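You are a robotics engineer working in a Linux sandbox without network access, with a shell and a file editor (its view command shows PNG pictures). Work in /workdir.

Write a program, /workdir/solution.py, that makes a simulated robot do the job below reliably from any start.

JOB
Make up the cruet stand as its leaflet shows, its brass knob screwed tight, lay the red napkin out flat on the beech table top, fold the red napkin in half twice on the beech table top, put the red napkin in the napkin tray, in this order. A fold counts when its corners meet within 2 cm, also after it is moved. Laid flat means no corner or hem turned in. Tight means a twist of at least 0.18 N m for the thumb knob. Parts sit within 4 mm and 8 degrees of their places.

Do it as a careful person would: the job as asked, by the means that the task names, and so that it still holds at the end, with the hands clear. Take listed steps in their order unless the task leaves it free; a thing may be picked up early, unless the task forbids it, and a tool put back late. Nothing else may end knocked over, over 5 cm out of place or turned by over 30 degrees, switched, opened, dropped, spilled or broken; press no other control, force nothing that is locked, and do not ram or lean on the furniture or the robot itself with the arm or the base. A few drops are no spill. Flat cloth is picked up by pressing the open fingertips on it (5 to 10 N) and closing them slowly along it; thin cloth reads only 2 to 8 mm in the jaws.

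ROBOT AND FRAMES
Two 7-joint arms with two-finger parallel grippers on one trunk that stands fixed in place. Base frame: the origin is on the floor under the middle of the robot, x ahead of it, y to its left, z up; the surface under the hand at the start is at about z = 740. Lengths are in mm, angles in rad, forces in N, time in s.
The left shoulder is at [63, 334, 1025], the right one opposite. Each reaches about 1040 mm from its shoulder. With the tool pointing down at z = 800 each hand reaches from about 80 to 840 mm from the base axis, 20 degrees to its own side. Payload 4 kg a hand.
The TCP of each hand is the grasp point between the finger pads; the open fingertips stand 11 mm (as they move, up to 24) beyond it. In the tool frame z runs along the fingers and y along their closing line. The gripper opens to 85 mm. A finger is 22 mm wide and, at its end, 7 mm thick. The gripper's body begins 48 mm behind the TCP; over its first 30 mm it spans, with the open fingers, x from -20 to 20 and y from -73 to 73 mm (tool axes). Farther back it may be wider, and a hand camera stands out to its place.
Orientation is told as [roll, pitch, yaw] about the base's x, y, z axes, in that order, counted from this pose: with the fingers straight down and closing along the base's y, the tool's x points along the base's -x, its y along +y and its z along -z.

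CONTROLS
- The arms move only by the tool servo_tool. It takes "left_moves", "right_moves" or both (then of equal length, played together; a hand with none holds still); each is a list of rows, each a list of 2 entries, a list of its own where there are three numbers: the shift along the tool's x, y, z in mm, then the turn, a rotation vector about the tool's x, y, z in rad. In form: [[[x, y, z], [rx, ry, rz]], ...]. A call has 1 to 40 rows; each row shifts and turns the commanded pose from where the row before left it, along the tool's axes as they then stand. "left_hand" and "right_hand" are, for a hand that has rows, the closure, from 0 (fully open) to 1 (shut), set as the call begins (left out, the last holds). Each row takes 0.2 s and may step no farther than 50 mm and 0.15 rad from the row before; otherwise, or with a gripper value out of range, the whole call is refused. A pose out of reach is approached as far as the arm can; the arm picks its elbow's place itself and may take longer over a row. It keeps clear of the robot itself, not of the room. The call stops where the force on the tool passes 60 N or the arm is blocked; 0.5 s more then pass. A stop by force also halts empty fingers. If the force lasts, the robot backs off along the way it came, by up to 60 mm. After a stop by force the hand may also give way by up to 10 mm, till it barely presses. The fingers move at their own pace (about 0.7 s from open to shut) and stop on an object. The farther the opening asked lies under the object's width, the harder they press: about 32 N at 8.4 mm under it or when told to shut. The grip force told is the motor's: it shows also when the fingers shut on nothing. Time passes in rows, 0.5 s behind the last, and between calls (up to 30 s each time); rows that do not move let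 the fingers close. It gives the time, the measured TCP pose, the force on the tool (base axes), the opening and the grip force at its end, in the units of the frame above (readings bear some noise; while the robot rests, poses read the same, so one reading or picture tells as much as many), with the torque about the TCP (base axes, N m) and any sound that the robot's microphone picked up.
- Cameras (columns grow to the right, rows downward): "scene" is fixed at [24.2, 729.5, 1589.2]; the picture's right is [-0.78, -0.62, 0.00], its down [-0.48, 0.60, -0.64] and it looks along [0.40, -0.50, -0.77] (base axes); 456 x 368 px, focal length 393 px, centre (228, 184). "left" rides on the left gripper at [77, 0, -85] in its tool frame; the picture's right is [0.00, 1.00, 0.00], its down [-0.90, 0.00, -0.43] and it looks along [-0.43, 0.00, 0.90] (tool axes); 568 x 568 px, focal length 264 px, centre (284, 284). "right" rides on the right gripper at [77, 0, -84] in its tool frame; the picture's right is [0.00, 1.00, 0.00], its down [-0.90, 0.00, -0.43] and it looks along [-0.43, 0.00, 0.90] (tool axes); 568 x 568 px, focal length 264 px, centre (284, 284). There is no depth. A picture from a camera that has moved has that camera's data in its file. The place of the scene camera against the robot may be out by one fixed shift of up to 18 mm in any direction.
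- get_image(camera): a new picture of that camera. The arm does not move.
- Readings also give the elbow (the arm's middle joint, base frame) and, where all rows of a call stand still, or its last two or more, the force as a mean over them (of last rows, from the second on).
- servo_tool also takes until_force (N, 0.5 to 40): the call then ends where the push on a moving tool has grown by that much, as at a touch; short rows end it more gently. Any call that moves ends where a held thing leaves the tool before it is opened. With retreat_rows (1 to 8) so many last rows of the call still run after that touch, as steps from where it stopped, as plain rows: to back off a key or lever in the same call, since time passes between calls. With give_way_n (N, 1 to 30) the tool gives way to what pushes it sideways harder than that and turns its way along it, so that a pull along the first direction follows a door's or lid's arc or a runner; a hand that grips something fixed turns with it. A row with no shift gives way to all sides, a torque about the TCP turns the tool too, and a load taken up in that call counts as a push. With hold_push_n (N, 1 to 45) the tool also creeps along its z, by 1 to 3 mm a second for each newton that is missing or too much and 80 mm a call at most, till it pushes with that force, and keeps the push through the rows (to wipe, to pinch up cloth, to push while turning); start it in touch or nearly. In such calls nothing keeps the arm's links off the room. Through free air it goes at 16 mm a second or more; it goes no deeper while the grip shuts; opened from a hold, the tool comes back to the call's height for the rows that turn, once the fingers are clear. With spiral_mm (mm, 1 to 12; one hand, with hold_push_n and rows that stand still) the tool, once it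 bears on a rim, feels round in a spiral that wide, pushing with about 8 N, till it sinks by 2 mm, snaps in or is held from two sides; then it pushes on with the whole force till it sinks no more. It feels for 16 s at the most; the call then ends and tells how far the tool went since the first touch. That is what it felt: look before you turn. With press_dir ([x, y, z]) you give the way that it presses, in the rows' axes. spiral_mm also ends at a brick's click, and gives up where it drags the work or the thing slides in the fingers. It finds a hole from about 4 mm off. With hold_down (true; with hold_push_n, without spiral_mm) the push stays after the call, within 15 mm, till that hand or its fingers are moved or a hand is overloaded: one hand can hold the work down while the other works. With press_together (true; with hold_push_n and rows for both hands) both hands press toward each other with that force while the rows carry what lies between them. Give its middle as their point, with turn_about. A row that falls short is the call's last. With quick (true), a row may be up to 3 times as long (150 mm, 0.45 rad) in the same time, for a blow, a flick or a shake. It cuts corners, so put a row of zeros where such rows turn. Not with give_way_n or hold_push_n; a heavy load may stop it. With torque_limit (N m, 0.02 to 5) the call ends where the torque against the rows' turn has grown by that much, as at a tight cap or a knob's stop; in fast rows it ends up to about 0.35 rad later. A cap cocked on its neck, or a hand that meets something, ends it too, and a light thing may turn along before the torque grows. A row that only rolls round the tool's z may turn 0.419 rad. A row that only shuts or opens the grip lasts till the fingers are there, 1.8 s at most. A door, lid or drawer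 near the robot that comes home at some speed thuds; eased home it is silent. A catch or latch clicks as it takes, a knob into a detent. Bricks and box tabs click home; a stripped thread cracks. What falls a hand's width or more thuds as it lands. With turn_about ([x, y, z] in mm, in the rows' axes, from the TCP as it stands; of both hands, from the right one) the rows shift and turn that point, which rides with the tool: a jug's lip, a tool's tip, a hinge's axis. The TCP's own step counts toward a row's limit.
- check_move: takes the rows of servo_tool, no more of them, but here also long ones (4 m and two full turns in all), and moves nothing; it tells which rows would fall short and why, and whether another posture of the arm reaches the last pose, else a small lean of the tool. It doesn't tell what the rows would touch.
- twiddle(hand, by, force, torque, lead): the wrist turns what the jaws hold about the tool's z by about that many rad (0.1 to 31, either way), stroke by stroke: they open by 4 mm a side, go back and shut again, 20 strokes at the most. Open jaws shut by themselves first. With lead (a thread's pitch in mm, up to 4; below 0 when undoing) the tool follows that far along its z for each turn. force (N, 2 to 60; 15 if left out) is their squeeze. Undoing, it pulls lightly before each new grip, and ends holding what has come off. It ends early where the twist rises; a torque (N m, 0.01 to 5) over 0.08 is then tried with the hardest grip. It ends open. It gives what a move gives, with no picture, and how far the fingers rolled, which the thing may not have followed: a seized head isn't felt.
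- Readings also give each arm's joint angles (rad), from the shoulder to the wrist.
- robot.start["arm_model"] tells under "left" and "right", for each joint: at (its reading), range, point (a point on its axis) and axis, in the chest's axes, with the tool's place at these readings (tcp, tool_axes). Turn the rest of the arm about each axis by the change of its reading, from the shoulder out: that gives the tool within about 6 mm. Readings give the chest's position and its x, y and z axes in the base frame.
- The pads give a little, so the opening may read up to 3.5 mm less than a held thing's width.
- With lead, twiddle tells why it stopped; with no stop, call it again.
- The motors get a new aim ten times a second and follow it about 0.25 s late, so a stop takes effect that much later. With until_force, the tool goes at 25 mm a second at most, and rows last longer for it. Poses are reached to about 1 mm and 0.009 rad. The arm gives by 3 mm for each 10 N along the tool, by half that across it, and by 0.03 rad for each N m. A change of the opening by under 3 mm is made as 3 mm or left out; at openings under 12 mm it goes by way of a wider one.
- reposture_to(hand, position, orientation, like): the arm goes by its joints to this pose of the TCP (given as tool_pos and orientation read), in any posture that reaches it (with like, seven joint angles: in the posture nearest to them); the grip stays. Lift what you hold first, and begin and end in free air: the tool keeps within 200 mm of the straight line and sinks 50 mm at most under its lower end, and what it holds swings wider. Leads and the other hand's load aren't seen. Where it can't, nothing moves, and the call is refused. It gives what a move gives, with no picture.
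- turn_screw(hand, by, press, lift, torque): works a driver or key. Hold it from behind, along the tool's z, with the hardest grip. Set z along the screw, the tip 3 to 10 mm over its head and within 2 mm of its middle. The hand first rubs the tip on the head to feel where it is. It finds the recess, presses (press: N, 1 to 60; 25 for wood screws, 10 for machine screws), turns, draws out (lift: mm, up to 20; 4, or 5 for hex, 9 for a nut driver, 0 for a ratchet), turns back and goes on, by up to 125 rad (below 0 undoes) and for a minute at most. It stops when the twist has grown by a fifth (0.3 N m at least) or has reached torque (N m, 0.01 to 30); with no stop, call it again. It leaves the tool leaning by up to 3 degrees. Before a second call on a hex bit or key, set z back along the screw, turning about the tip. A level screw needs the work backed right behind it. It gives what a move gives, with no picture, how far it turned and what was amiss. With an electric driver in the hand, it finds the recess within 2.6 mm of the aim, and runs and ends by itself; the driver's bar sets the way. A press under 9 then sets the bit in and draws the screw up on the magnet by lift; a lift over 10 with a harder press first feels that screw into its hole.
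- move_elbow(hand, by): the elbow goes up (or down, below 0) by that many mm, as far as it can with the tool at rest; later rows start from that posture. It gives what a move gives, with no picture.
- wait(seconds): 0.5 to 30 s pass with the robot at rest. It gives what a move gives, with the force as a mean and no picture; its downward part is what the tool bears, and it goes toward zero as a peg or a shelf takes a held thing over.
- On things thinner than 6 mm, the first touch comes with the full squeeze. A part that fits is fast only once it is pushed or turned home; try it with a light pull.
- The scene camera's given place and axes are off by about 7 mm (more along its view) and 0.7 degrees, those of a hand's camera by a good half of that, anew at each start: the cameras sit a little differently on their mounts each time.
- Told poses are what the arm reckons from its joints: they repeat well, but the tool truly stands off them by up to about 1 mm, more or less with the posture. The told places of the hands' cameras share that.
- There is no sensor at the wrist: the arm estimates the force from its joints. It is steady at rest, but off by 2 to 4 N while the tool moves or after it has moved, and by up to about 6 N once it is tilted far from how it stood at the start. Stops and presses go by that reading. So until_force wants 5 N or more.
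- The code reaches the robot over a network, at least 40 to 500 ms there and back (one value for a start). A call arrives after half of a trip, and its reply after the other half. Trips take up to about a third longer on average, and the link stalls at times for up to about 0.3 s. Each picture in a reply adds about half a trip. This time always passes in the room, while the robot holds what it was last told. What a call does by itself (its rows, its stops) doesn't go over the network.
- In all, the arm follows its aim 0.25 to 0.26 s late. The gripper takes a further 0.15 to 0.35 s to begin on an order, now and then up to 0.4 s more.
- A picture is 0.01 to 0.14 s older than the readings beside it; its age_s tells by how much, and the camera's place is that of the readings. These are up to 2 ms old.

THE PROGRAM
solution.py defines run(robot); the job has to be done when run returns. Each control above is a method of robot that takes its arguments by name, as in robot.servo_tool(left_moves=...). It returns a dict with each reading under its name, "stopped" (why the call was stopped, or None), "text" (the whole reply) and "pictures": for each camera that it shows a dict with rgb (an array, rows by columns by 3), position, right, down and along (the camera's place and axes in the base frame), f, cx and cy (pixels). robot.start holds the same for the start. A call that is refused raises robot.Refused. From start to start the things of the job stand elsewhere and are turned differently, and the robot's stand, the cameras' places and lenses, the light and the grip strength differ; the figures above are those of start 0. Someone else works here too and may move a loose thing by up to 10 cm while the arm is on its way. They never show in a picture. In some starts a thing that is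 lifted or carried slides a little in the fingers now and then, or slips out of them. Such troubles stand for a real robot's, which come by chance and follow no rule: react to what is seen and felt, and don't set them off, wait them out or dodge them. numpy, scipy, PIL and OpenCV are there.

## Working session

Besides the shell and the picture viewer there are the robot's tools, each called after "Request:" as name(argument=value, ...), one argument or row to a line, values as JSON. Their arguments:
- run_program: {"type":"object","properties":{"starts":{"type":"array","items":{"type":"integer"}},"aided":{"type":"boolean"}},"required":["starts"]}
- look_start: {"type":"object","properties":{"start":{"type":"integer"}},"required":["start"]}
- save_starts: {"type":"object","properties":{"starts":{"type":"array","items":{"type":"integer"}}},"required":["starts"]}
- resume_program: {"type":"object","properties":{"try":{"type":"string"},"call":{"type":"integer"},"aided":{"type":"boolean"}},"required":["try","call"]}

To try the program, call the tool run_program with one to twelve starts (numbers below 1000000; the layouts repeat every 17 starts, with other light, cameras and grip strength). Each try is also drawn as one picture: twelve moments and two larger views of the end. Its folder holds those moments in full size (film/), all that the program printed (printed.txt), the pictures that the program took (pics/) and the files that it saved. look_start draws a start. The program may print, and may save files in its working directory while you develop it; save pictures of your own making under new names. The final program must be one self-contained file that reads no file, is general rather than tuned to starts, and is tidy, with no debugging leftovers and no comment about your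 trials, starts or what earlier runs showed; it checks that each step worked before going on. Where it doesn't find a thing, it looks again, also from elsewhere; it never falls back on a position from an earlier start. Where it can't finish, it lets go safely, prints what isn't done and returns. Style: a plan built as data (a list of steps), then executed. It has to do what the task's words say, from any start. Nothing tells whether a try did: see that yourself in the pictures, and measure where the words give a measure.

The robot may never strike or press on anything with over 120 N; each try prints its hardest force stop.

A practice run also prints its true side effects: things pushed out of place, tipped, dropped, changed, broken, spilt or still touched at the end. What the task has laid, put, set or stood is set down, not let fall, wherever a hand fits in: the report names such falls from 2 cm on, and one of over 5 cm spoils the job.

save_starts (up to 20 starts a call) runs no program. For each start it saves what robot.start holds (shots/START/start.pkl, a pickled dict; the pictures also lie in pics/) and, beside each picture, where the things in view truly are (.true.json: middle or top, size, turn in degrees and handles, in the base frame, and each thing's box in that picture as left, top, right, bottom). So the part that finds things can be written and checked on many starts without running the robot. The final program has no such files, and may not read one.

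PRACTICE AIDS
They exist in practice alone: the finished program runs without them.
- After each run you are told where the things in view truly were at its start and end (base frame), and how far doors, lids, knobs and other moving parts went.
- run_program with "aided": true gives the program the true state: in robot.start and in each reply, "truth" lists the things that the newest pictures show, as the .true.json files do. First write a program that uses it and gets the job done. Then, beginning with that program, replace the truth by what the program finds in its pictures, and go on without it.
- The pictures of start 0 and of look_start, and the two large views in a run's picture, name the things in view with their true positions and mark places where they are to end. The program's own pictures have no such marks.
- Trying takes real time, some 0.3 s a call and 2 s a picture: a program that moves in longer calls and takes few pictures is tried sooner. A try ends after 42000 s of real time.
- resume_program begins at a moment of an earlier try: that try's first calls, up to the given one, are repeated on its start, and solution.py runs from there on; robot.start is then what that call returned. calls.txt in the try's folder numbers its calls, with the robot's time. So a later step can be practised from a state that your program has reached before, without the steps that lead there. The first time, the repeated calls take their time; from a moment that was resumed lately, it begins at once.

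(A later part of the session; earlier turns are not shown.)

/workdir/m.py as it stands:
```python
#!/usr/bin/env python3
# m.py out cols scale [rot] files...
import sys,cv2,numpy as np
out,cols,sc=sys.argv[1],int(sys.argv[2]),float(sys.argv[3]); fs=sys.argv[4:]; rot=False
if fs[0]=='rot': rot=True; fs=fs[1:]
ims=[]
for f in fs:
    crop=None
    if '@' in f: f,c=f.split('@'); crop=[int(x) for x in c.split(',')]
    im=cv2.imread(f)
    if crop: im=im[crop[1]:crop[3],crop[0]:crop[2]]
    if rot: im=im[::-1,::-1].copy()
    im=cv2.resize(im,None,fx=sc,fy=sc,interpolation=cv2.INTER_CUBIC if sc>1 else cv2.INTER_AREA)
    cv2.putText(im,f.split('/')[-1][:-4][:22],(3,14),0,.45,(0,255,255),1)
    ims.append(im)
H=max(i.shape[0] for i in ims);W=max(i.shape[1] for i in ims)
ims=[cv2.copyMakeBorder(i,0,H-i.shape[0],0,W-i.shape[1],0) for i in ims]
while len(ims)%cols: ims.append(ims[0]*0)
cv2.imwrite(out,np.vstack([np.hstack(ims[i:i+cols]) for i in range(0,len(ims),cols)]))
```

View /workdir/v/a.png

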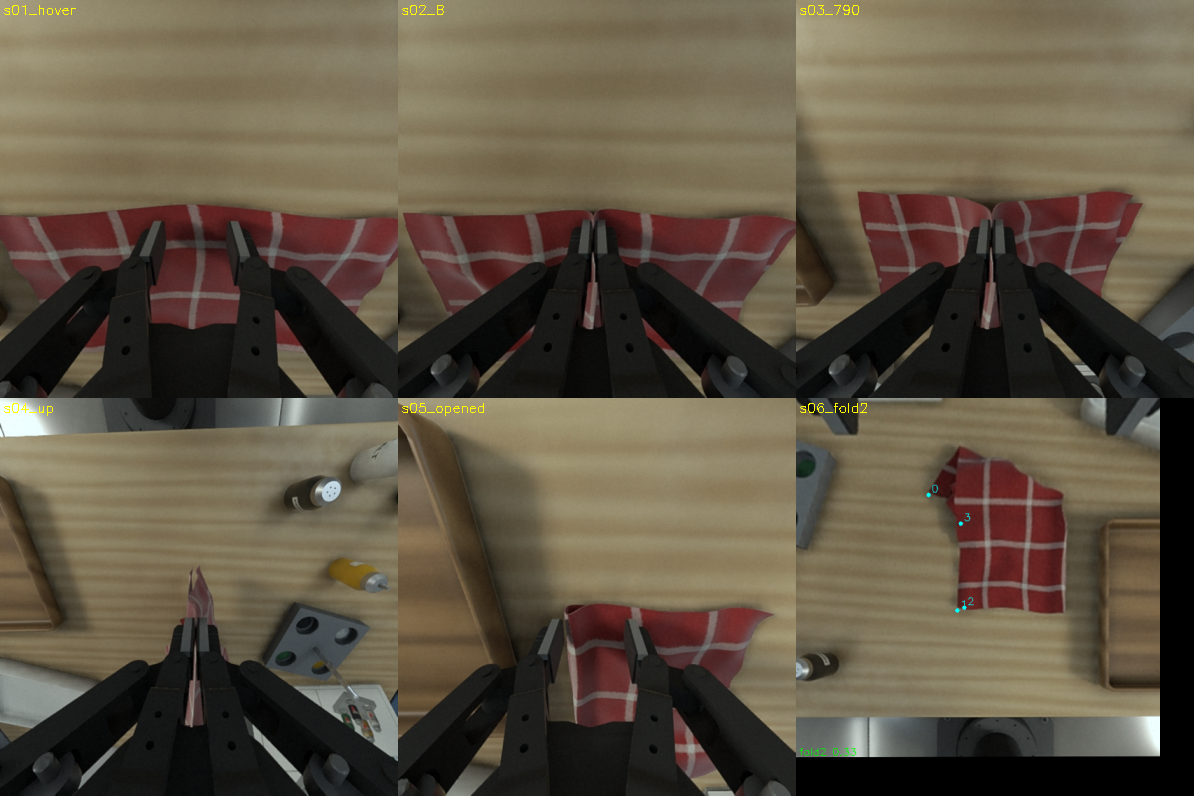

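```bash
cd /workdir && ls && ls exp src && wc -l src/* exp/cl.py exp/f1.py exp/c4.py && cat exp/cl.py
```

```text
__pycache__
cal016.pkl
ds.py
exp
lib0.py
lib1.py
m.py
mk.sh
mont.py
pics
pv.py
runs
sh.sh
shots
solution.py
src
start0
truth.py
v
exp:
c1.py
c2.py
c3.py
c4.py
cl.py
common.py
e1.py
e10.py
e2.py
e3.py
e4.py
e5.py
e6.py
e7.py
e8.py
e9.py
f1.py
f2.py
k1.py

src:
a_core.py
b_vision.py
c_things.py
d_place.py
e_cruet.py
f_cloth.py
z_dev.py
  258 src/a_core.py
  219 src/b_vision.py
  378 src/c_things.py
   61 src/d_place.py
  493 src/e_cruet.py
   55 src/f_cloth.py
   37 src/z_dev.py
  112 exp/cl.py
   19 exp/f1.py
   41 exp/c4.py
 1673 total
# dev cloth helpers
KN={}
def nap(b):
    t=thing(b,'red napkin')
    if t: KN['red napkin']=t
    return KN.get('red napkin')
def corners(b): return np.array(nap(b)['own_corners'])
def ortho(p,c,half=260,mm=1.0,z=741):
    n=int(2*half/mm); g=(np.arange(n)-n/2+.5)*mm
    P=np.stack([c[0]-g[:,None]+0*g[None],c[1]-g[None]+0*g[:,None],np.full((n,n),z)],-1)-np.array(p['position'])
    d=P@np.array(p['along']); u=p['cx']-.5+p['f']*(P@np.array(p['right']))/d; v=p['cy']-.5+p['f']*(P@np.array(p['down']))/d
    return cv2.remap(np.ascontiguousarray(p['rgb']),u.astype(np.float32),v.astype(np.float32),cv2.INTER_CUBIC)
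_s=[0]
def save(im,name):
    _s[0]+=1; cv2.imwrite(f's{_s[0]:02d}_{name}.png',im[:,:,::-1])
def snap(b,name,cam='scene',c=(520,60)):
    p=pic(b,cam); im=p['rgb']
    if cam=='scene':
        v=at(c,830)-p['position']; u=int(p['cx']+p['f']*(v@p['right'])/(v@p['along'])); w=int(p['cy']+p['f']*(v@p['down'])/(v@p['along']))
        im=cv2.resize(cv2.copyMakeBorder(im,130,130,130,130,0)[w:w+260,u:u+260],(520,520),interpolation=cv2.INTER_CUBIC)
    save(im,name)
def park(b,h):
    s=1 if h=='left' else -1
    return at([400,s*400],1080),down(0)
def top(b,name,c,h='right'):
    o='left' if h=='right' else 'right'
    p=np.array([min(c[0]-10,600),c[1],1075.0])
    b.move({x:(at(b.aim[x][0],max(b.aim[x][0][2],930)),b.leaning(x,at(b.aim[x][0],max(b.aim[x][0][2],930)),b.aim[x][1])) for x in HANDS})
    b.move({o:park(b,o)},unwind=True); b.go(h,p,b.leaning(h,p,down(0)),opening=85,unwind=True)
    q=pic(b,h); im=ortho(q,c); C=corners(b)
    for i,k in enumerate(C):
        u=(int(260+c[1]-k[1]),int(260+c[0]-k[0])); cv2.circle(im,u,3,(0,255,255),-1); cv2.putText(im,str(i),(u[0]+4,u[1]-4),0,.5,(0,255,255),1)
    cv2.putText(im,f"{name} {nap(b)['lies_open']}",(4,510),0,.5,(0,255,0),1)
    save(im,name); print(name,'call',_n[0],'open',nap(b)['lies_open'],C.astype(int).tolist(),'sides',[int(np.linalg.norm(C[i]-C[i-1])) for i in range(4)],'diag',[int(np.linalg.norm(C[i]-C[i+2])) for i in (0,1)])
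    return C
def tips(p,R,op=0):
    return np.array(p,float)-R[:,2]*tip_reach(op)+UP*11*abs(R[2,0])
def paxes(b,h,p,closing,prefer=None):
    best=None
    for yaw in (closing+np.pi/2,closing-np.pi/2):
        for lean in sorted(np.arange(-0.7,0.71,0.05),key=abs):
            R=down(yaw,lean)
            if b.arms[h].stretch(tips(at(p,800),R),R)<0.97: break
        q=b.foresee(h,[(tips(at(p,760),R),R)])[0]
        cost=max(abs(wrap(q[6]))-2.2,0)*3+(0 if prefer is None else -np.cos(yaw-prefer))+(lean<-0.5)*3
        if best is None or cost<best[0]: best=(cost,R)
    return best[1]
def pinch(b,pts,R,op=48,F=6,z=741):
    b.move({h:(tips(at(p,860),R[h],op),b.leaning(h,tips(at(p,860),R[h],op),R[h],0.985)) for h,p in pts.items()},opening={h:op for h in pts},unwind=True)
    b.move({h:(tips(at(p,z+8),R[h],op),R[h]) for h,p in pts.items()},step=30)
    for h,p in pts.items(): b.settle(h,tips(at(p,z+8),R[h],op),R[h],1.0)
    b.play({h:[b.aim[h]]*6 for h in pts},hold_push_n=F)
    b.play({h:[b.aim[h]]*3 for h in pts},{h:0 for h in pts},hold_push_n=F)
    for h in pts: b.aim[h]=b.pose(h)
    b.play({h:[b.aim[h]] for h in pts},{h:0 for h in pts})
    print('pinched',[(h,b.width(h)) for h in pts])
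def unpinch(b,hs,op=48,F=5):
    b.play({h:[b.aim[h]]*5 for h in hs},hold_push_n=F)
    b.play({h:[b.aim[h]]*3 for h in hs},{h:op for h in hs},hold_push_n=F)
    for h in hs: b.aim[h]=b.pose(h)
def rise(b,hs,by,step=20): b.move({h:(b.aim[h][0]+UP*by,None) for h in hs},step=step)
def both(b,x,yc,z,sep,Y,lean=0,**k):
    G={}
    for h,s in zip(HANDS,(1,-1)):
        R=down(Y[h],lean,0); p=np.array([x,yc+s*sep/2,z]); R=b.leaning(h,p-24*R[:,2],R,0.98); G[h]=(p-24*R[:,2],R)
    return b.move(G,**k)
def tipsep(b): return float(np.linalg.norm((b.pose('left')[0]+24*b.pose('left')[1][:,2])-(b.pose('right')[0]+24*b.pose('right')[1][:,2])))
def yaw_of(R): return bearing(R[:,1])-np.pi/2
def stroke(b,pts,ways,R,F=5,op=0,rows=8):
    b.move({h:(tips(at(p,860),R[h],op),b.leaning(h,tips(at(p,860),R[h],op),R[h],0.985)) for h,p in pts.items()},opening={h:op for h in pts},unwind=True)
    b.move({h:(tips(at(p,749),R[h],op),R[h]) for h,p in pts.items()},step=30)
    b.play({h:[b.aim[h]]*6 for h in pts},hold_push_n=F)
    for h in pts: b.aim[h]=b.pose(h)
    b.play({h:glide(b.aim[h],(b.aim[h][0]+ways[h],b.aim[h][1]),rows) for h in pts},hold_push_n=F)
    for h in pts: b.aim[h]=b.pose(h)
def show(b,n): pic(b,'scene'); C=corners(b); print(n,C.astype(int).tolist(),'gaps',[int(np.linalg.norm(C[i]-C[j])) for i,j in ((0,1),(2,3),(0,3),(1,2),(0,2),(1,3))]); return C
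def one(b,h,p,R,**k): return b.go(h,np.array(p,float)-24*R[:,2],R,**k)
def duo(b,mid,ang,sep,R0,ang0,**k):
    """tips on a line through mid at heading ang (right -> left)"""
    G={}
    for h,s in zip(HANDS,(1,-1)):
        R=turn(UP*(ang-ang0))@R0[h]; G[h]=(tips(np.array(mid,float)+s*sep/2*heading(ang),R),R)
    return b.move(G,**k)
def tipxy(b,h): return b.pose(h)[0]+24*b.pose(h)[1][:,2]
def lay_line(b,mid,n,ang,sep,R,path,step=18):
    for s,z in path: duo(b,at(mid+n*s,z),ang,sep,R,ang,step=step)
_play=Body.play
def _play2(self,*a,**k):
    try: return _play(self,*a,**k)
    except Failed as e:
        if 'left the tool' not in str(e): raise
        print('(left the tool)'); return False
Body.play=_play2
def close_look(b,h,name,p,yaw=None,z=860,half=90):
    R=down(yaw if yaw is not None else 0.0); b.go(h,at(p,z),R,opening=85,unwind=True); q=pic(b,h)
    save(ortho(q,p,half,half/260),name); return q
def workplace(robot,s=0):
    w=Workplace(robot)
    for h in HANDS:
        st=_pickle.load(open(f'/workdir/shots/{s}/start.pkl','rb')); ax=Rotation.from_euler('xyz',st[h+'_orientation']).as_matrix()@TOOL_DOWN
        calibrate(w.eyes[h],[View(st['pictures'][h],w.eyes[h],(np.array(st[h+'_tool_pos']),ax),85)])
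    return w,w.body
def hover(b,pts,R,op,z=749):
    b.move({h:(tips(at(p,860),R[h],op),b.leaning(h,tips(at(p,860),R[h],op),R[h],0.985)) for h,p in pts.items()},opening={h:op for h in pts},unwind=True)
    b.move({h:(tips(at(p,z),R[h],op),R[h]) for h,p in pts.items()},step=30)
    for h,p in pts.items(): b.settle(h,tips(at(p,z),R[h],op),R[h],1.0)
def nip(b,hs,F=8):
    b.play({h:[b.aim[h]]*6 for h in hs},hold_push_n=F)
    b.play({h:[b.aim[h]]*3 for h in hs},{h:0 for h in hs},hold_push_n=F)
    for h in hs: b.aim[h]=b.pose(h)
    b.play({h:[b.aim[h]] for h in hs},{h:0 for h in hs})
    print('pinched',[(h,b.width(h)) for h in hs])
```

```bash
cd /workdir && cat src/a_core.py && cat exp/f1.py && cat src/f_cloth.py
```

```text
"""Cruet stand and napkin: assemble the stand, then spread, fold and stow the napkin."""
import itertools

import cv2
import numpy as np
from scipy import ndimage, optimize
from scipy.spatial.transform import Rotation

HANDS = ("left", "right")
UP = np.array([0.0, 0.0, 1.0])
TOOL_DOWN = np.diag([-1.0, 1.0, -1.0])
STILL = [[0.0, 0.0, 0.0], [0.0, 0.0, 0.0]]
FULL_OPENING = 85.0


class Failed(Exception):
    """A step did not work out; the plan may try it again."""


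class OutOfReach(Failed):
    """An arm fell short of a pose."""


# ---------------------------------------------------------------- geometry

def unit(v):
    v = np.asarray(v, float)
    return v / max(np.linalg.norm(v), 1e-9)


def turn(rotvec):
    return Rotation.from_rotvec(rotvec).as_matrix()


def rotvec_of(matrix):
    return Rotation.from_matrix(matrix).as_rotvec()


def wrap(angle):
    return (angle + np.pi) % (2 * np.pi) - np.pi


def heading(angle):
    return np.array([np.cos(angle), np.sin(angle), 0.0])


def bearing(v):
    return float(np.arctan2(v[1], v[0]))


def at(xy, z):
    return np.array([xy[0], xy[1], z], float)


def apart(a, b):
    return float(np.hypot(a[0] - b[0], a[1] - b[1]))


def down(yaw=0.0, lean=0.0, toward=None):
    """Tool axes: fingers down, camera trailing behind heading `yaw`, tips leaning `toward` a heading."""
    toward = yaw if toward is None else toward
    return turn(np.cross(heading(toward), UP) * lean) @ turn(UP * yaw) @ TOOL_DOWN


def tip_reach(opening):
    """How far the fingertips stand beyond the TCP at this opening."""
    return float(np.interp(opening, [0, 20, 36, 50, 65, 85], [24.0, 23.8, 22.5, 20.5, 17.5, 11.0]))


# ---------------------------------------------------------------- arm model

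class Arm:
    """Kinematics of one arm, to foresee what it reaches and how its wrist winds up."""

    def __init__(self, model, chest):
        self.zero = np.array(model["at"])
        self.limit = np.array(model["range"])
        self.points = np.array(model["point"]) + chest
        self.axes = np.array([unit(a) for a in model["axis"]])
        self.tcp = np.array(model["tcp"]) + chest
        self.tool = Rotation.from_matrix(np.array(model["tool_axes"]).T).as_matrix()
        self.shoulder = self.points[1]

    def forward(self, q):
        spins = turn(self.axes * (q - self.zero)[:, None])
        rot, shift, points, axes = np.eye(3), np.zeros(3), [], []
        for spin, point, axis in zip(spins, self.points, self.axes):
            points.append(rot @ point + shift)
            axes.append(rot @ axis)
            shift = shift + rot @ (point - spin @ point)
            rot = rot @ spin
        return rot @ self.tcp + shift, rot @ self.tool, np.array(points), np.array(axes)

    def follow(self, q, poses):
        """Joint angles after tracking these poses with an endless last joint, and the worst miss in mm."""
        q, worst = np.array(q, float), 0.0
        low, high = self.limit[:6, 0] + 0.05, self.limit[:6, 1] - 0.05
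        low[3] = 0.25
        for position, axes in poses:
            for _ in range(8):
                p, r, points, joints = self.forward(q)
                error = np.r_[(position - p) / 300, rotvec_of(axes @ r.T)]
                if np.linalg.norm(error) < 0.004:
                    break
                jac = np.vstack([np.cross(joints, p - points).T / 300, joints.T])
                ease = np.r_[np.clip(np.minimum(q[:6] - low, high - q[:6]) / 0.3, 0.15, 1), 1]
                step = ease * (jac.T @ np.linalg.solve(jac * ease @ jac.T + 2e-3 * np.eye(6), error))
                q += step / max(1.0, np.abs(step).max() / 0.4)
                q[:6] = np.clip(q[:6], low, high)
            worst = max(worst, 300 * np.linalg.norm(error))
        return q, worst

    def stretch(self, position, axes):
        """Share of the arm's length that it takes to put the wrist behind this pose."""
        hand = np.linalg.norm(self.tcp - self.points[5])
        length = np.linalg.norm(self.points[3] - self.points[1]) + np.linalg.norm(self.points[5] - self.points[3])
        return np.linalg.norm(position - hand * axes[:, 2] - self.shoulder) / length


# ---------------------------------------------------------------- motion

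def glide(start, end, count, spin=0):
    """Poses on the straight way from one pose to another, with `spin` more full turns of the wrist."""
    swing = rotvec_of(start[1].T @ end[1])
    return [(start[0] + (end[0] - start[0]) * t, start[1] @ turn(swing * t) @ turn(UP * 2 * np.pi * spin * t))
            for t in np.arange(1, count + 1) / count]


def rows_along(start, path):
    """The servo rows that lead from a pose through these others."""
    return [[(r.T @ (position - p)).tolist(), rotvec_of(r.T @ axes).tolist()]
            for (p, r), (position, axes) in zip([start, *path], path)]


def rows_needed(start, end, step, spin=0, swing=0.14):
    twist = rotvec_of(start[1].T @ end[1])
    angle = np.hypot(np.linalg.norm(twist[:2]), twist[2] + 2 * np.pi * spin)
    if spin:
        angle += np.linalg.norm(twist[:2])
    return int(max(1, np.ceil(np.linalg.norm(end[0] - start[0]) / step), np.ceil(angle / swing)))


class Body:
    """The robot's two hands: readings, the poses last commanded, and moves in the base frame."""

    def __init__(self, robot):
        self.robot = robot
        self.now = dict(robot.start)
        chest = np.array(self.now["chest position"], float)
        self.arms = {h: Arm(robot.start["arm_model"][h], chest) for h in HANDS}
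        self.aim = {h: self.pose(h) for h in HANDS}
        self.first_joints = {h: self.joints(h) for h in HANDS}

    def pose(self, hand):
        axes = Rotation.from_euler("xyz", self.now[hand + "_orientation"]).as_matrix() @ TOOL_DOWN
        return np.array(self.now[hand + "_tool_pos"], float), axes

    def width(self, hand):
        return self.now[hand + "_grip_width"]

    def force(self, hand):
        return np.array(self.now[hand + "_wrist_force"], float)

    def joints(self, hand):
        return np.array(self.now[hand + "_joint angles"], float)

    def call(self, control, **arguments):
        reply = getattr(self.robot, control)(**arguments)
        self.now.update(reply)
        return reply

    def play(self, paths, opening=None, **options):
        """Lead the hands through these poses, one a row. Tells whether an awaited touch ended the move."""
        for hand, width in (opening or {}).items():
            options[hand + "_hand"] = float(np.clip(1 - width / FULL_OPENING, 0, 1))
        total = len(next(iter(paths.values())))
        for first in range(0, total, 40):
            moves = {}
            for hand, path in paths.items():
                moves[hand + "_moves"] = rows_along(self.aim[hand], path[first:first + 40])
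                self.aim[hand] = path[first:first + 40][-1]
            reply = self.call("servo_tool", **moves, **options)
            stopped = reply["stopped"]
            for hand in paths:
                (p, r), (aim_p, aim_r) = self.pose(hand), self.aim[hand]
                miss = max(np.linalg.norm(p - aim_p), 100 * np.linalg.norm(rotvec_of(r.T @ aim_r)))
                if stopped or miss > 2.5:
                    self.aim[hand] = (p, r)
                if miss > 10 and not stopped and any(hand in key and "out of reach" in key for key in reply):
                    raise OutOfReach(f"the {hand} hand cannot reach {np.round(aim_p)}")
            if stopped and ("spiral_mm" in options or "until_force" in options and "changed by" in stopped):
                return True
            if stopped:
                raise Failed(stopped)
        return False

    def reaches(self, hand, poses):
        """Ask the robot whether the hand gets through these poses from where it is."""
        reply = self.robot.check_move(**{hand + "_moves": rows_along(self.aim[hand], poses)})
        return "fall short" not in reply["text"]

    def untangle(self, hand):
        """Bring an arm whose wrist is at its end back into its first posture, fingers down."""
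        position = self.pose(hand)[0]
        try:
            self.call("reposture_to", hand=hand, position=at(position, max(position[2] + 60, 1000)).tolist(),
                      orientation=[0, 0, 0], like=self.first_joints[hand].tolist())
        except self.robot.Refused as refusal:
            raise Failed(f"the {hand} arm is stuck") from refusal
        self.aim[hand] = self.pose(hand)

    def foresee(self, hand, poses):
        """Joint angles and worst miss if the hand went through these poses by the short way."""
        way, last = [], self.aim[hand]
        for pose in poses:
            way += glide(last, pose, rows_needed(last, pose, 80, swing=0.35))
            last = pose
        return self.arms[hand].follow(self.joints(hand), way)

    def move(self, goals, step=45.0, swing=0.14, unwind=False, then=(), **options):
        """Move hands straight to {hand: (position, axes)}; with `unwind` the wrist may go the long way round."""
        goals = {h: (np.array(p, float), self.aim[h][1] if r is None else r) for h, (p, r) in goals.items()}
        spins = dict.fromkeys(goals, 0)
        if unwind:
            for hand, goal in goals.items():
                wrist = [self.foresee(hand, [goal, *then][:n + 1])[0][6] for n in range(len(then) + 1)]
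                middle = (max(wrist) + min(wrist)) / 2
                if np.abs(wrist).max() > 2.9 and abs(middle) > np.pi:
                    arm = self.arms[hand]
                    spins[hand] = -int(np.sign(middle) * np.sign(arm.axes[6] @ arm.tool[:, 2]))
        count = max(rows_needed(self.aim[h], g, step, spins[h], swing) for h, g in goals.items())
        return self.play({h: glide(self.aim[h], g, count, spins[h]) for h, g in goals.items()}, **options)

    def go(self, hand, position, axes=None, opening=None, **options):
        opening = None if opening is None else {hand: opening}
        return self.move({hand: (position, axes)}, opening=opening, **options)

    def shift(self, hand, by, **options):
        return self.go(hand, self.aim[hand][0] + np.array(by, float), **options)

    def jaws(self, hand, opening, rows=1, **options):
        return self.play({hand: [self.aim[hand]] * rows}, {hand: opening}, **options)

    def leaning(self, hand, position, axes, most=0.97):
        """These axes, with the fingers leaned away from the shoulder as far as it takes to reach a position."""
        arm = self.arms[hand]
        hinge = np.cross(heading(bearing(position - arm.shoulder)), UP)
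        leaned = [turn(hinge * lean) @ axes for lean in np.arange(0, 0.9, 0.04)]
        return next((r for r in leaned if arm.stretch(position, r) < most), leaned[-1])

    def settle(self, hand, position, axes, within=0.6):
        """Trim the commanded pose till the measured one is where it should be."""
        for _ in range(4):
            p, r = self.pose(hand)
            if np.linalg.norm(position - p) < within and np.linalg.norm(rotvec_of(r.T @ axes)) < 0.008:
                break
            aim_p, aim_r = self.aim[hand]
            self.go(hand, aim_p + 0.8 * (position - p), turn(0.8 * rotvec_of(axes @ r.T)) @ aim_r)
def run(robot):
    w,b=workplace(robot); c=(500,70); pic(b,'right'); C=corners(b)
    m=at(C.mean(0),0); n=unit(at(C[2]+C[3]-C[0]-C[1],0)); e=across(n); ang=bearing(e)
    R={'left':down(ang+np.pi),'right':down(ang)}
    b.go('right',at(m+e*10,900),R['right'],opening=85,unwind=True); cl=Cloth([w.look('right')],m+e*80)
    hem=cl.edge(cl.on_stripe(m+e*25,e),-e); print(m,hem)
    spine=cl.edge(cl.on_stripe(m+e*130,e),e)
    pts={'right':cl.on_stripe(hem+e*17,e),'left':cl.on_stripe(spine-e*15,e)}; print(hem,pts)
    b.go('right',at(pts['right']-e*10,884),R['right'],opening=44)
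    b.go('left',at(pts['left']+e*40+[0,100,0],900),R['left'],unwind=True)
    hover(b,pts,R,45); snap(b,'hover','right')
    nip(b,HANDS,7); snap(b,'B','right'); show(b,'B')
    sep=float(np.linalg.norm((tipxy(b,'left')-tipxy(b,'right'))[:2])); m=(tipxy(b,'left')+tipxy(b,'right'))/2; ang=bearing(tipxy(b,'left')-tipxy(b,'right'))
    lay_line(b,m,n,ang,sep,R,[(0,790)]); snap(b,'790','right'); show(b,'790')
    sep+=5; lay_line(b,m,n,ang,sep,R,[(0,830),(-60,920)]); show(b,'up'); snap(b,'up','right')
    lay_line(b,m,n,ang,sep,R,[(-100,905),(-20,860),(70,790),(120,754)])
    b.play({h:[b.aim[h]] for h in HANDS},{h:44 for h in HANDS}); snap(b,'opened','right')
    rise(b,HANDS,60)
    C=top(b,'fold2',c); show(b,'fold2')


# ---------------------------------------------------------------- seeing the napkin

SIDE, LYING = 318.0, TABLE + 1


def across(way):
    """The level direction to the left of another."""
    return np.cross(UP, unit(at(way, 0)))


def disc(radius):
    return cv2.getStructuringElement(cv2.MORPH_ELLIPSE, (2 * radius + 1,) * 2)


class Cloth:
    """The napkin as some views show it: mapped from straight above, a millimetre to a cell."""

    def __init__(self, views, middle, half=330, level=LYING):
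        self.views, self.level = views, level
        self.origin = at(middle, level) - [half, half, 0]
        self.plane = self.origin + mesh(np.arange(2 * half), np.arange(2 * half), 0)
        red = (mean_tint(views, "red", self.plane) > 0).astype(np.uint8)
        labels, count = ndimage.label(cv2.morphologyEx(red, cv2.MORPH_CLOSE, disc(9)))
        sizes = np.bincount(labels.ravel(), minlength=2)[1:]
        if sizes.max() < 2500:
            raise Failed("the napkin was not found")
        self.mask = ndimage.binary_fill_holes(labels == sizes.argmax() + 1)
        self.area, self.middle = float(self.mask.sum()), self.plane[self.mask].mean(0)
        border = max(cv2.findContours(self.mask.astype(np.uint8), cv2.RETR_EXTERNAL, cv2.CHAIN_APPROX_NONE)[0], key=len)
        self.outline = self.plane[border[:, 0, 1], border[:, 0, 0]]

    def covers(self, points):
        return pick(self.mask.astype(np.float32), (points - self.origin)[..., 1::-1]) > 0.5

    def paleness(self, points):
        """From 0 on the red ground to 1 on a stripe."""
        seen = sum(view.sees(points) for view in self.views)
        redness = sum(pick(view.colours()[..., 1], view.project(points)) * view.sees(points) for view in self.views)
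        return np.clip((0.65 - redness / np.maximum(seen, 1e-3)) / 0.5, 0, 1) * (seen > 0.9) * self.covers(points)

    def on_stripe(self, point, way, reach=24):
        """The nearest point on a stripe that runs about along `way` near a point."""
        offsets = np.arange(-reach, reach + 0.1, 0.5)
        patch = at(point, self.level) + offsets[:, None, None] * across(way) + np.arange(-9, 10)[:, None] * unit(at(way, 0))
        profile = ndimage.gaussian_filter1d(np.median(self.paleness(patch), 1), 5)
        if np.ptp(profile) < 0.2:
            raise Failed("the napkin's middle stripe cannot be made out")
        return at(point, self.level) + offsets[profile.argmax()] * across(way)

    def edge(self, point, way):
        """Where the cloth ends, going from a point on it along `way`."""
        line = at(point, self.level) + np.outer(np.arange(0, 400, 0.5), unit(at(way, 0)))
        return line[np.argmin(self.covers(line))]
```

```bash
cd /workdir && cat src/z_dev.py && cat src/d_place.py && cat sh.sh && ls runs | tail -22
```

```text
# ---- development aids
import time as _time, json as _json, pickle as _pickle, os as _os
_call=Body.call
_n=[0]
def log(*a):
    with open('log.txt','a') as f: _print(*a,file=f)
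import builtins as _b
_print=_b.print
def _logged(self,control,**a):
    t=_time.time(); r=_call(self,control,**a); _n[0]+=1
    hs=[h for h in HANDS if h+'_moves' in a or a.get('hand')==h]
    if control=='get_image':
        if SAVE_PICS:
            c=dict(r['pictures'][a['camera']]); c['png']=cv2.imencode('.png',c.pop('rgb'))[1]
            with open('data.pkl','ab') as f: _pickle.dump(dict(n=_n[0],cam=a['camera'],pic=c,truth=r.get('truth'),tag=TAG[0],now={k:v for k,v in self.now.items() if k.startswith(('left_','right_'))}),f)
        n=[t for t in (r.get('truth') or []) if t['name']=='red napkin']
        if DEV_LOG: log(f'#{_n[0]}   pic',a['camera'],*([n[0].get('own_corners'),n[0].get('lies_open')] if n else []))
        return r
    extra={k:str(v)[:150] for k,v in r.items() if not k.startswith(('left_','right_','chest','left joints','right joints','stopped')) and k not in('text','truth','pictures','time_s')}
    if DEV_LOG and 'time_s' in r: log(f"#{_n[0]} {r['time_s']} {control[:5]}",*[f"{h[0].upper()}{len(a.get(h+'_moves',[]))} {np.round(r[h+'_tool_pos'],1).tolist()} {np.round(r[h+'_orientation'],2).tolist()} q{np.round(r[h+'_joint angles'][3:],1).tolist()} F{np.round(r[h+'_wrist_force']).astype(int).tolist()} w{r[h+'_grip_width']} g{r[h+'_grip_force']}" for h in hs],(r['stopped'] or '')[:75],f'[{_time.time()-t:.0f}s]',extra or '')
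    return r
DEV_LOG=True
SAVE_PICS=True
TAG=['']
Body.call=_logged
_init=Body.__init__
def _init2(self,robot):
    if 'arm_model' not in robot.start:
        robot.start['arm_model']=_pickle.load(open('/workdir/shots/0/start.pkl','rb'))['arm_model']
    if 'left_tool_pos' not in robot.start: robot.start.update(robot.wait(seconds=0.5))
    _init(self,robot)
Body.__init__=_init2
def thing(b,name):
    for t in b.now.get('truth') or []:
        if t['name']==name and 'centre' in t: return t
def pic(b,c): return b.call('get_image',camera=c)['pictures'][c]


# ---------------------------------------------------------------- the workplace

CLEAR = ROD_TOP + 24
PARKED = {"left": np.array([400.0, 420.0, 1080.0]), "right": np.array([400.0, -420.0, 1080.0])}


class Workplace:
    """The robot at the table: looking, and crossing the table above all that stands on it."""

    def __init__(self, robot):
        self.body = Body(robot)
        self.eyes = {hand: Eye() for hand in HANDS}
        self.table = None

    def look(self, hand):
        picture = self.body.call("get_image", camera=hand)["pictures"][hand]
        return View(picture, self.eyes[hand], self.body.pose(hand), self.body.width(hand))

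    def travel(self, hand, position, axes, level=CLEAR + 14, opening=None, then=()):
        """Rise to a level and cross to above a position; the hand turns only well back from the leaflet."""
        body = self.body
        here, start_axes = body.aim[hand]
        start, end = at(here, max(here[2], level)), at(position, max(position[2], level))

        def kept_back(point):
            limit = self.table.leaflet_foot - 40 + 0.37 * (point[2] - 900) if self.table else np.inf
            return np.r_[min(point[0], limit), point[1:]] if point[2] < 1040 else point

        for point, wanted, crossing in ((start, start_axes, False), (kept_back(start), start_axes, False),
                                        (kept_back(end), axes, True), (end, axes, False)):
            if crossing or np.linalg.norm(point - body.aim[hand][0]) > 1:
                body.go(hand, point, body.leaning(hand, point, wanted, 0.985), unwind=crossing,
                        opening=opening if crossing else None, then=[(position, axes), *then])

    def view_from(self, hand, position, axes):
        self.travel(hand, position, axes, opening=FULL_OPENING)
        return self.look(hand)

    def lower(self, hand, position, axes, force=10):
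        """Go down to a pose, feeling for things in the way."""
        for _ in range(3):
            before = self.body.pose(hand)[0]
            if not self.body.go(hand, position, axes, step=20, until_force=force):
                return
            if np.linalg.norm(self.body.pose(hand)[0] - before) < 6:
                break
        raise Failed(f"something is in the way of the {hand} hand")

    def withdraw(self, hand):
        """Raise an empty hand clear of the table, whatever posture it was left in."""
        position = self.body.aim[hand][0]
        try:
            self.travel(hand, position, self.body.aim[hand][1], CLEAR + 60)
            self.travel(hand, position, TOOL_DOWN, CLEAR + 60, opening=FULL_OPENING)
        except OutOfReach:
            self.body.untangle(hand)

    def park(self, hand):
        self.travel(hand, PARKED[hand], TOOL_DOWN)
#!/bin/bash
# sh.sh run cols scale : montage of s??_*.png of the latest (or given) run
cd /workdir; r=${3:-$(ls -d runs/* | tail -1)}; python3 m.py v/a.png ${1:-4} ${2:-0.7} $r/s[0-9]*.png
023_start0
024_start0
025_start0
026_start0
027_start0
028_start0
029_start0
030_start0
031_start0
032_start0
033_start0
034_start0
035_start0
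036_start0
037_start0
038_start0
039_start0
040_start0
041_start0
042_start0
043_start0
044_start0
```

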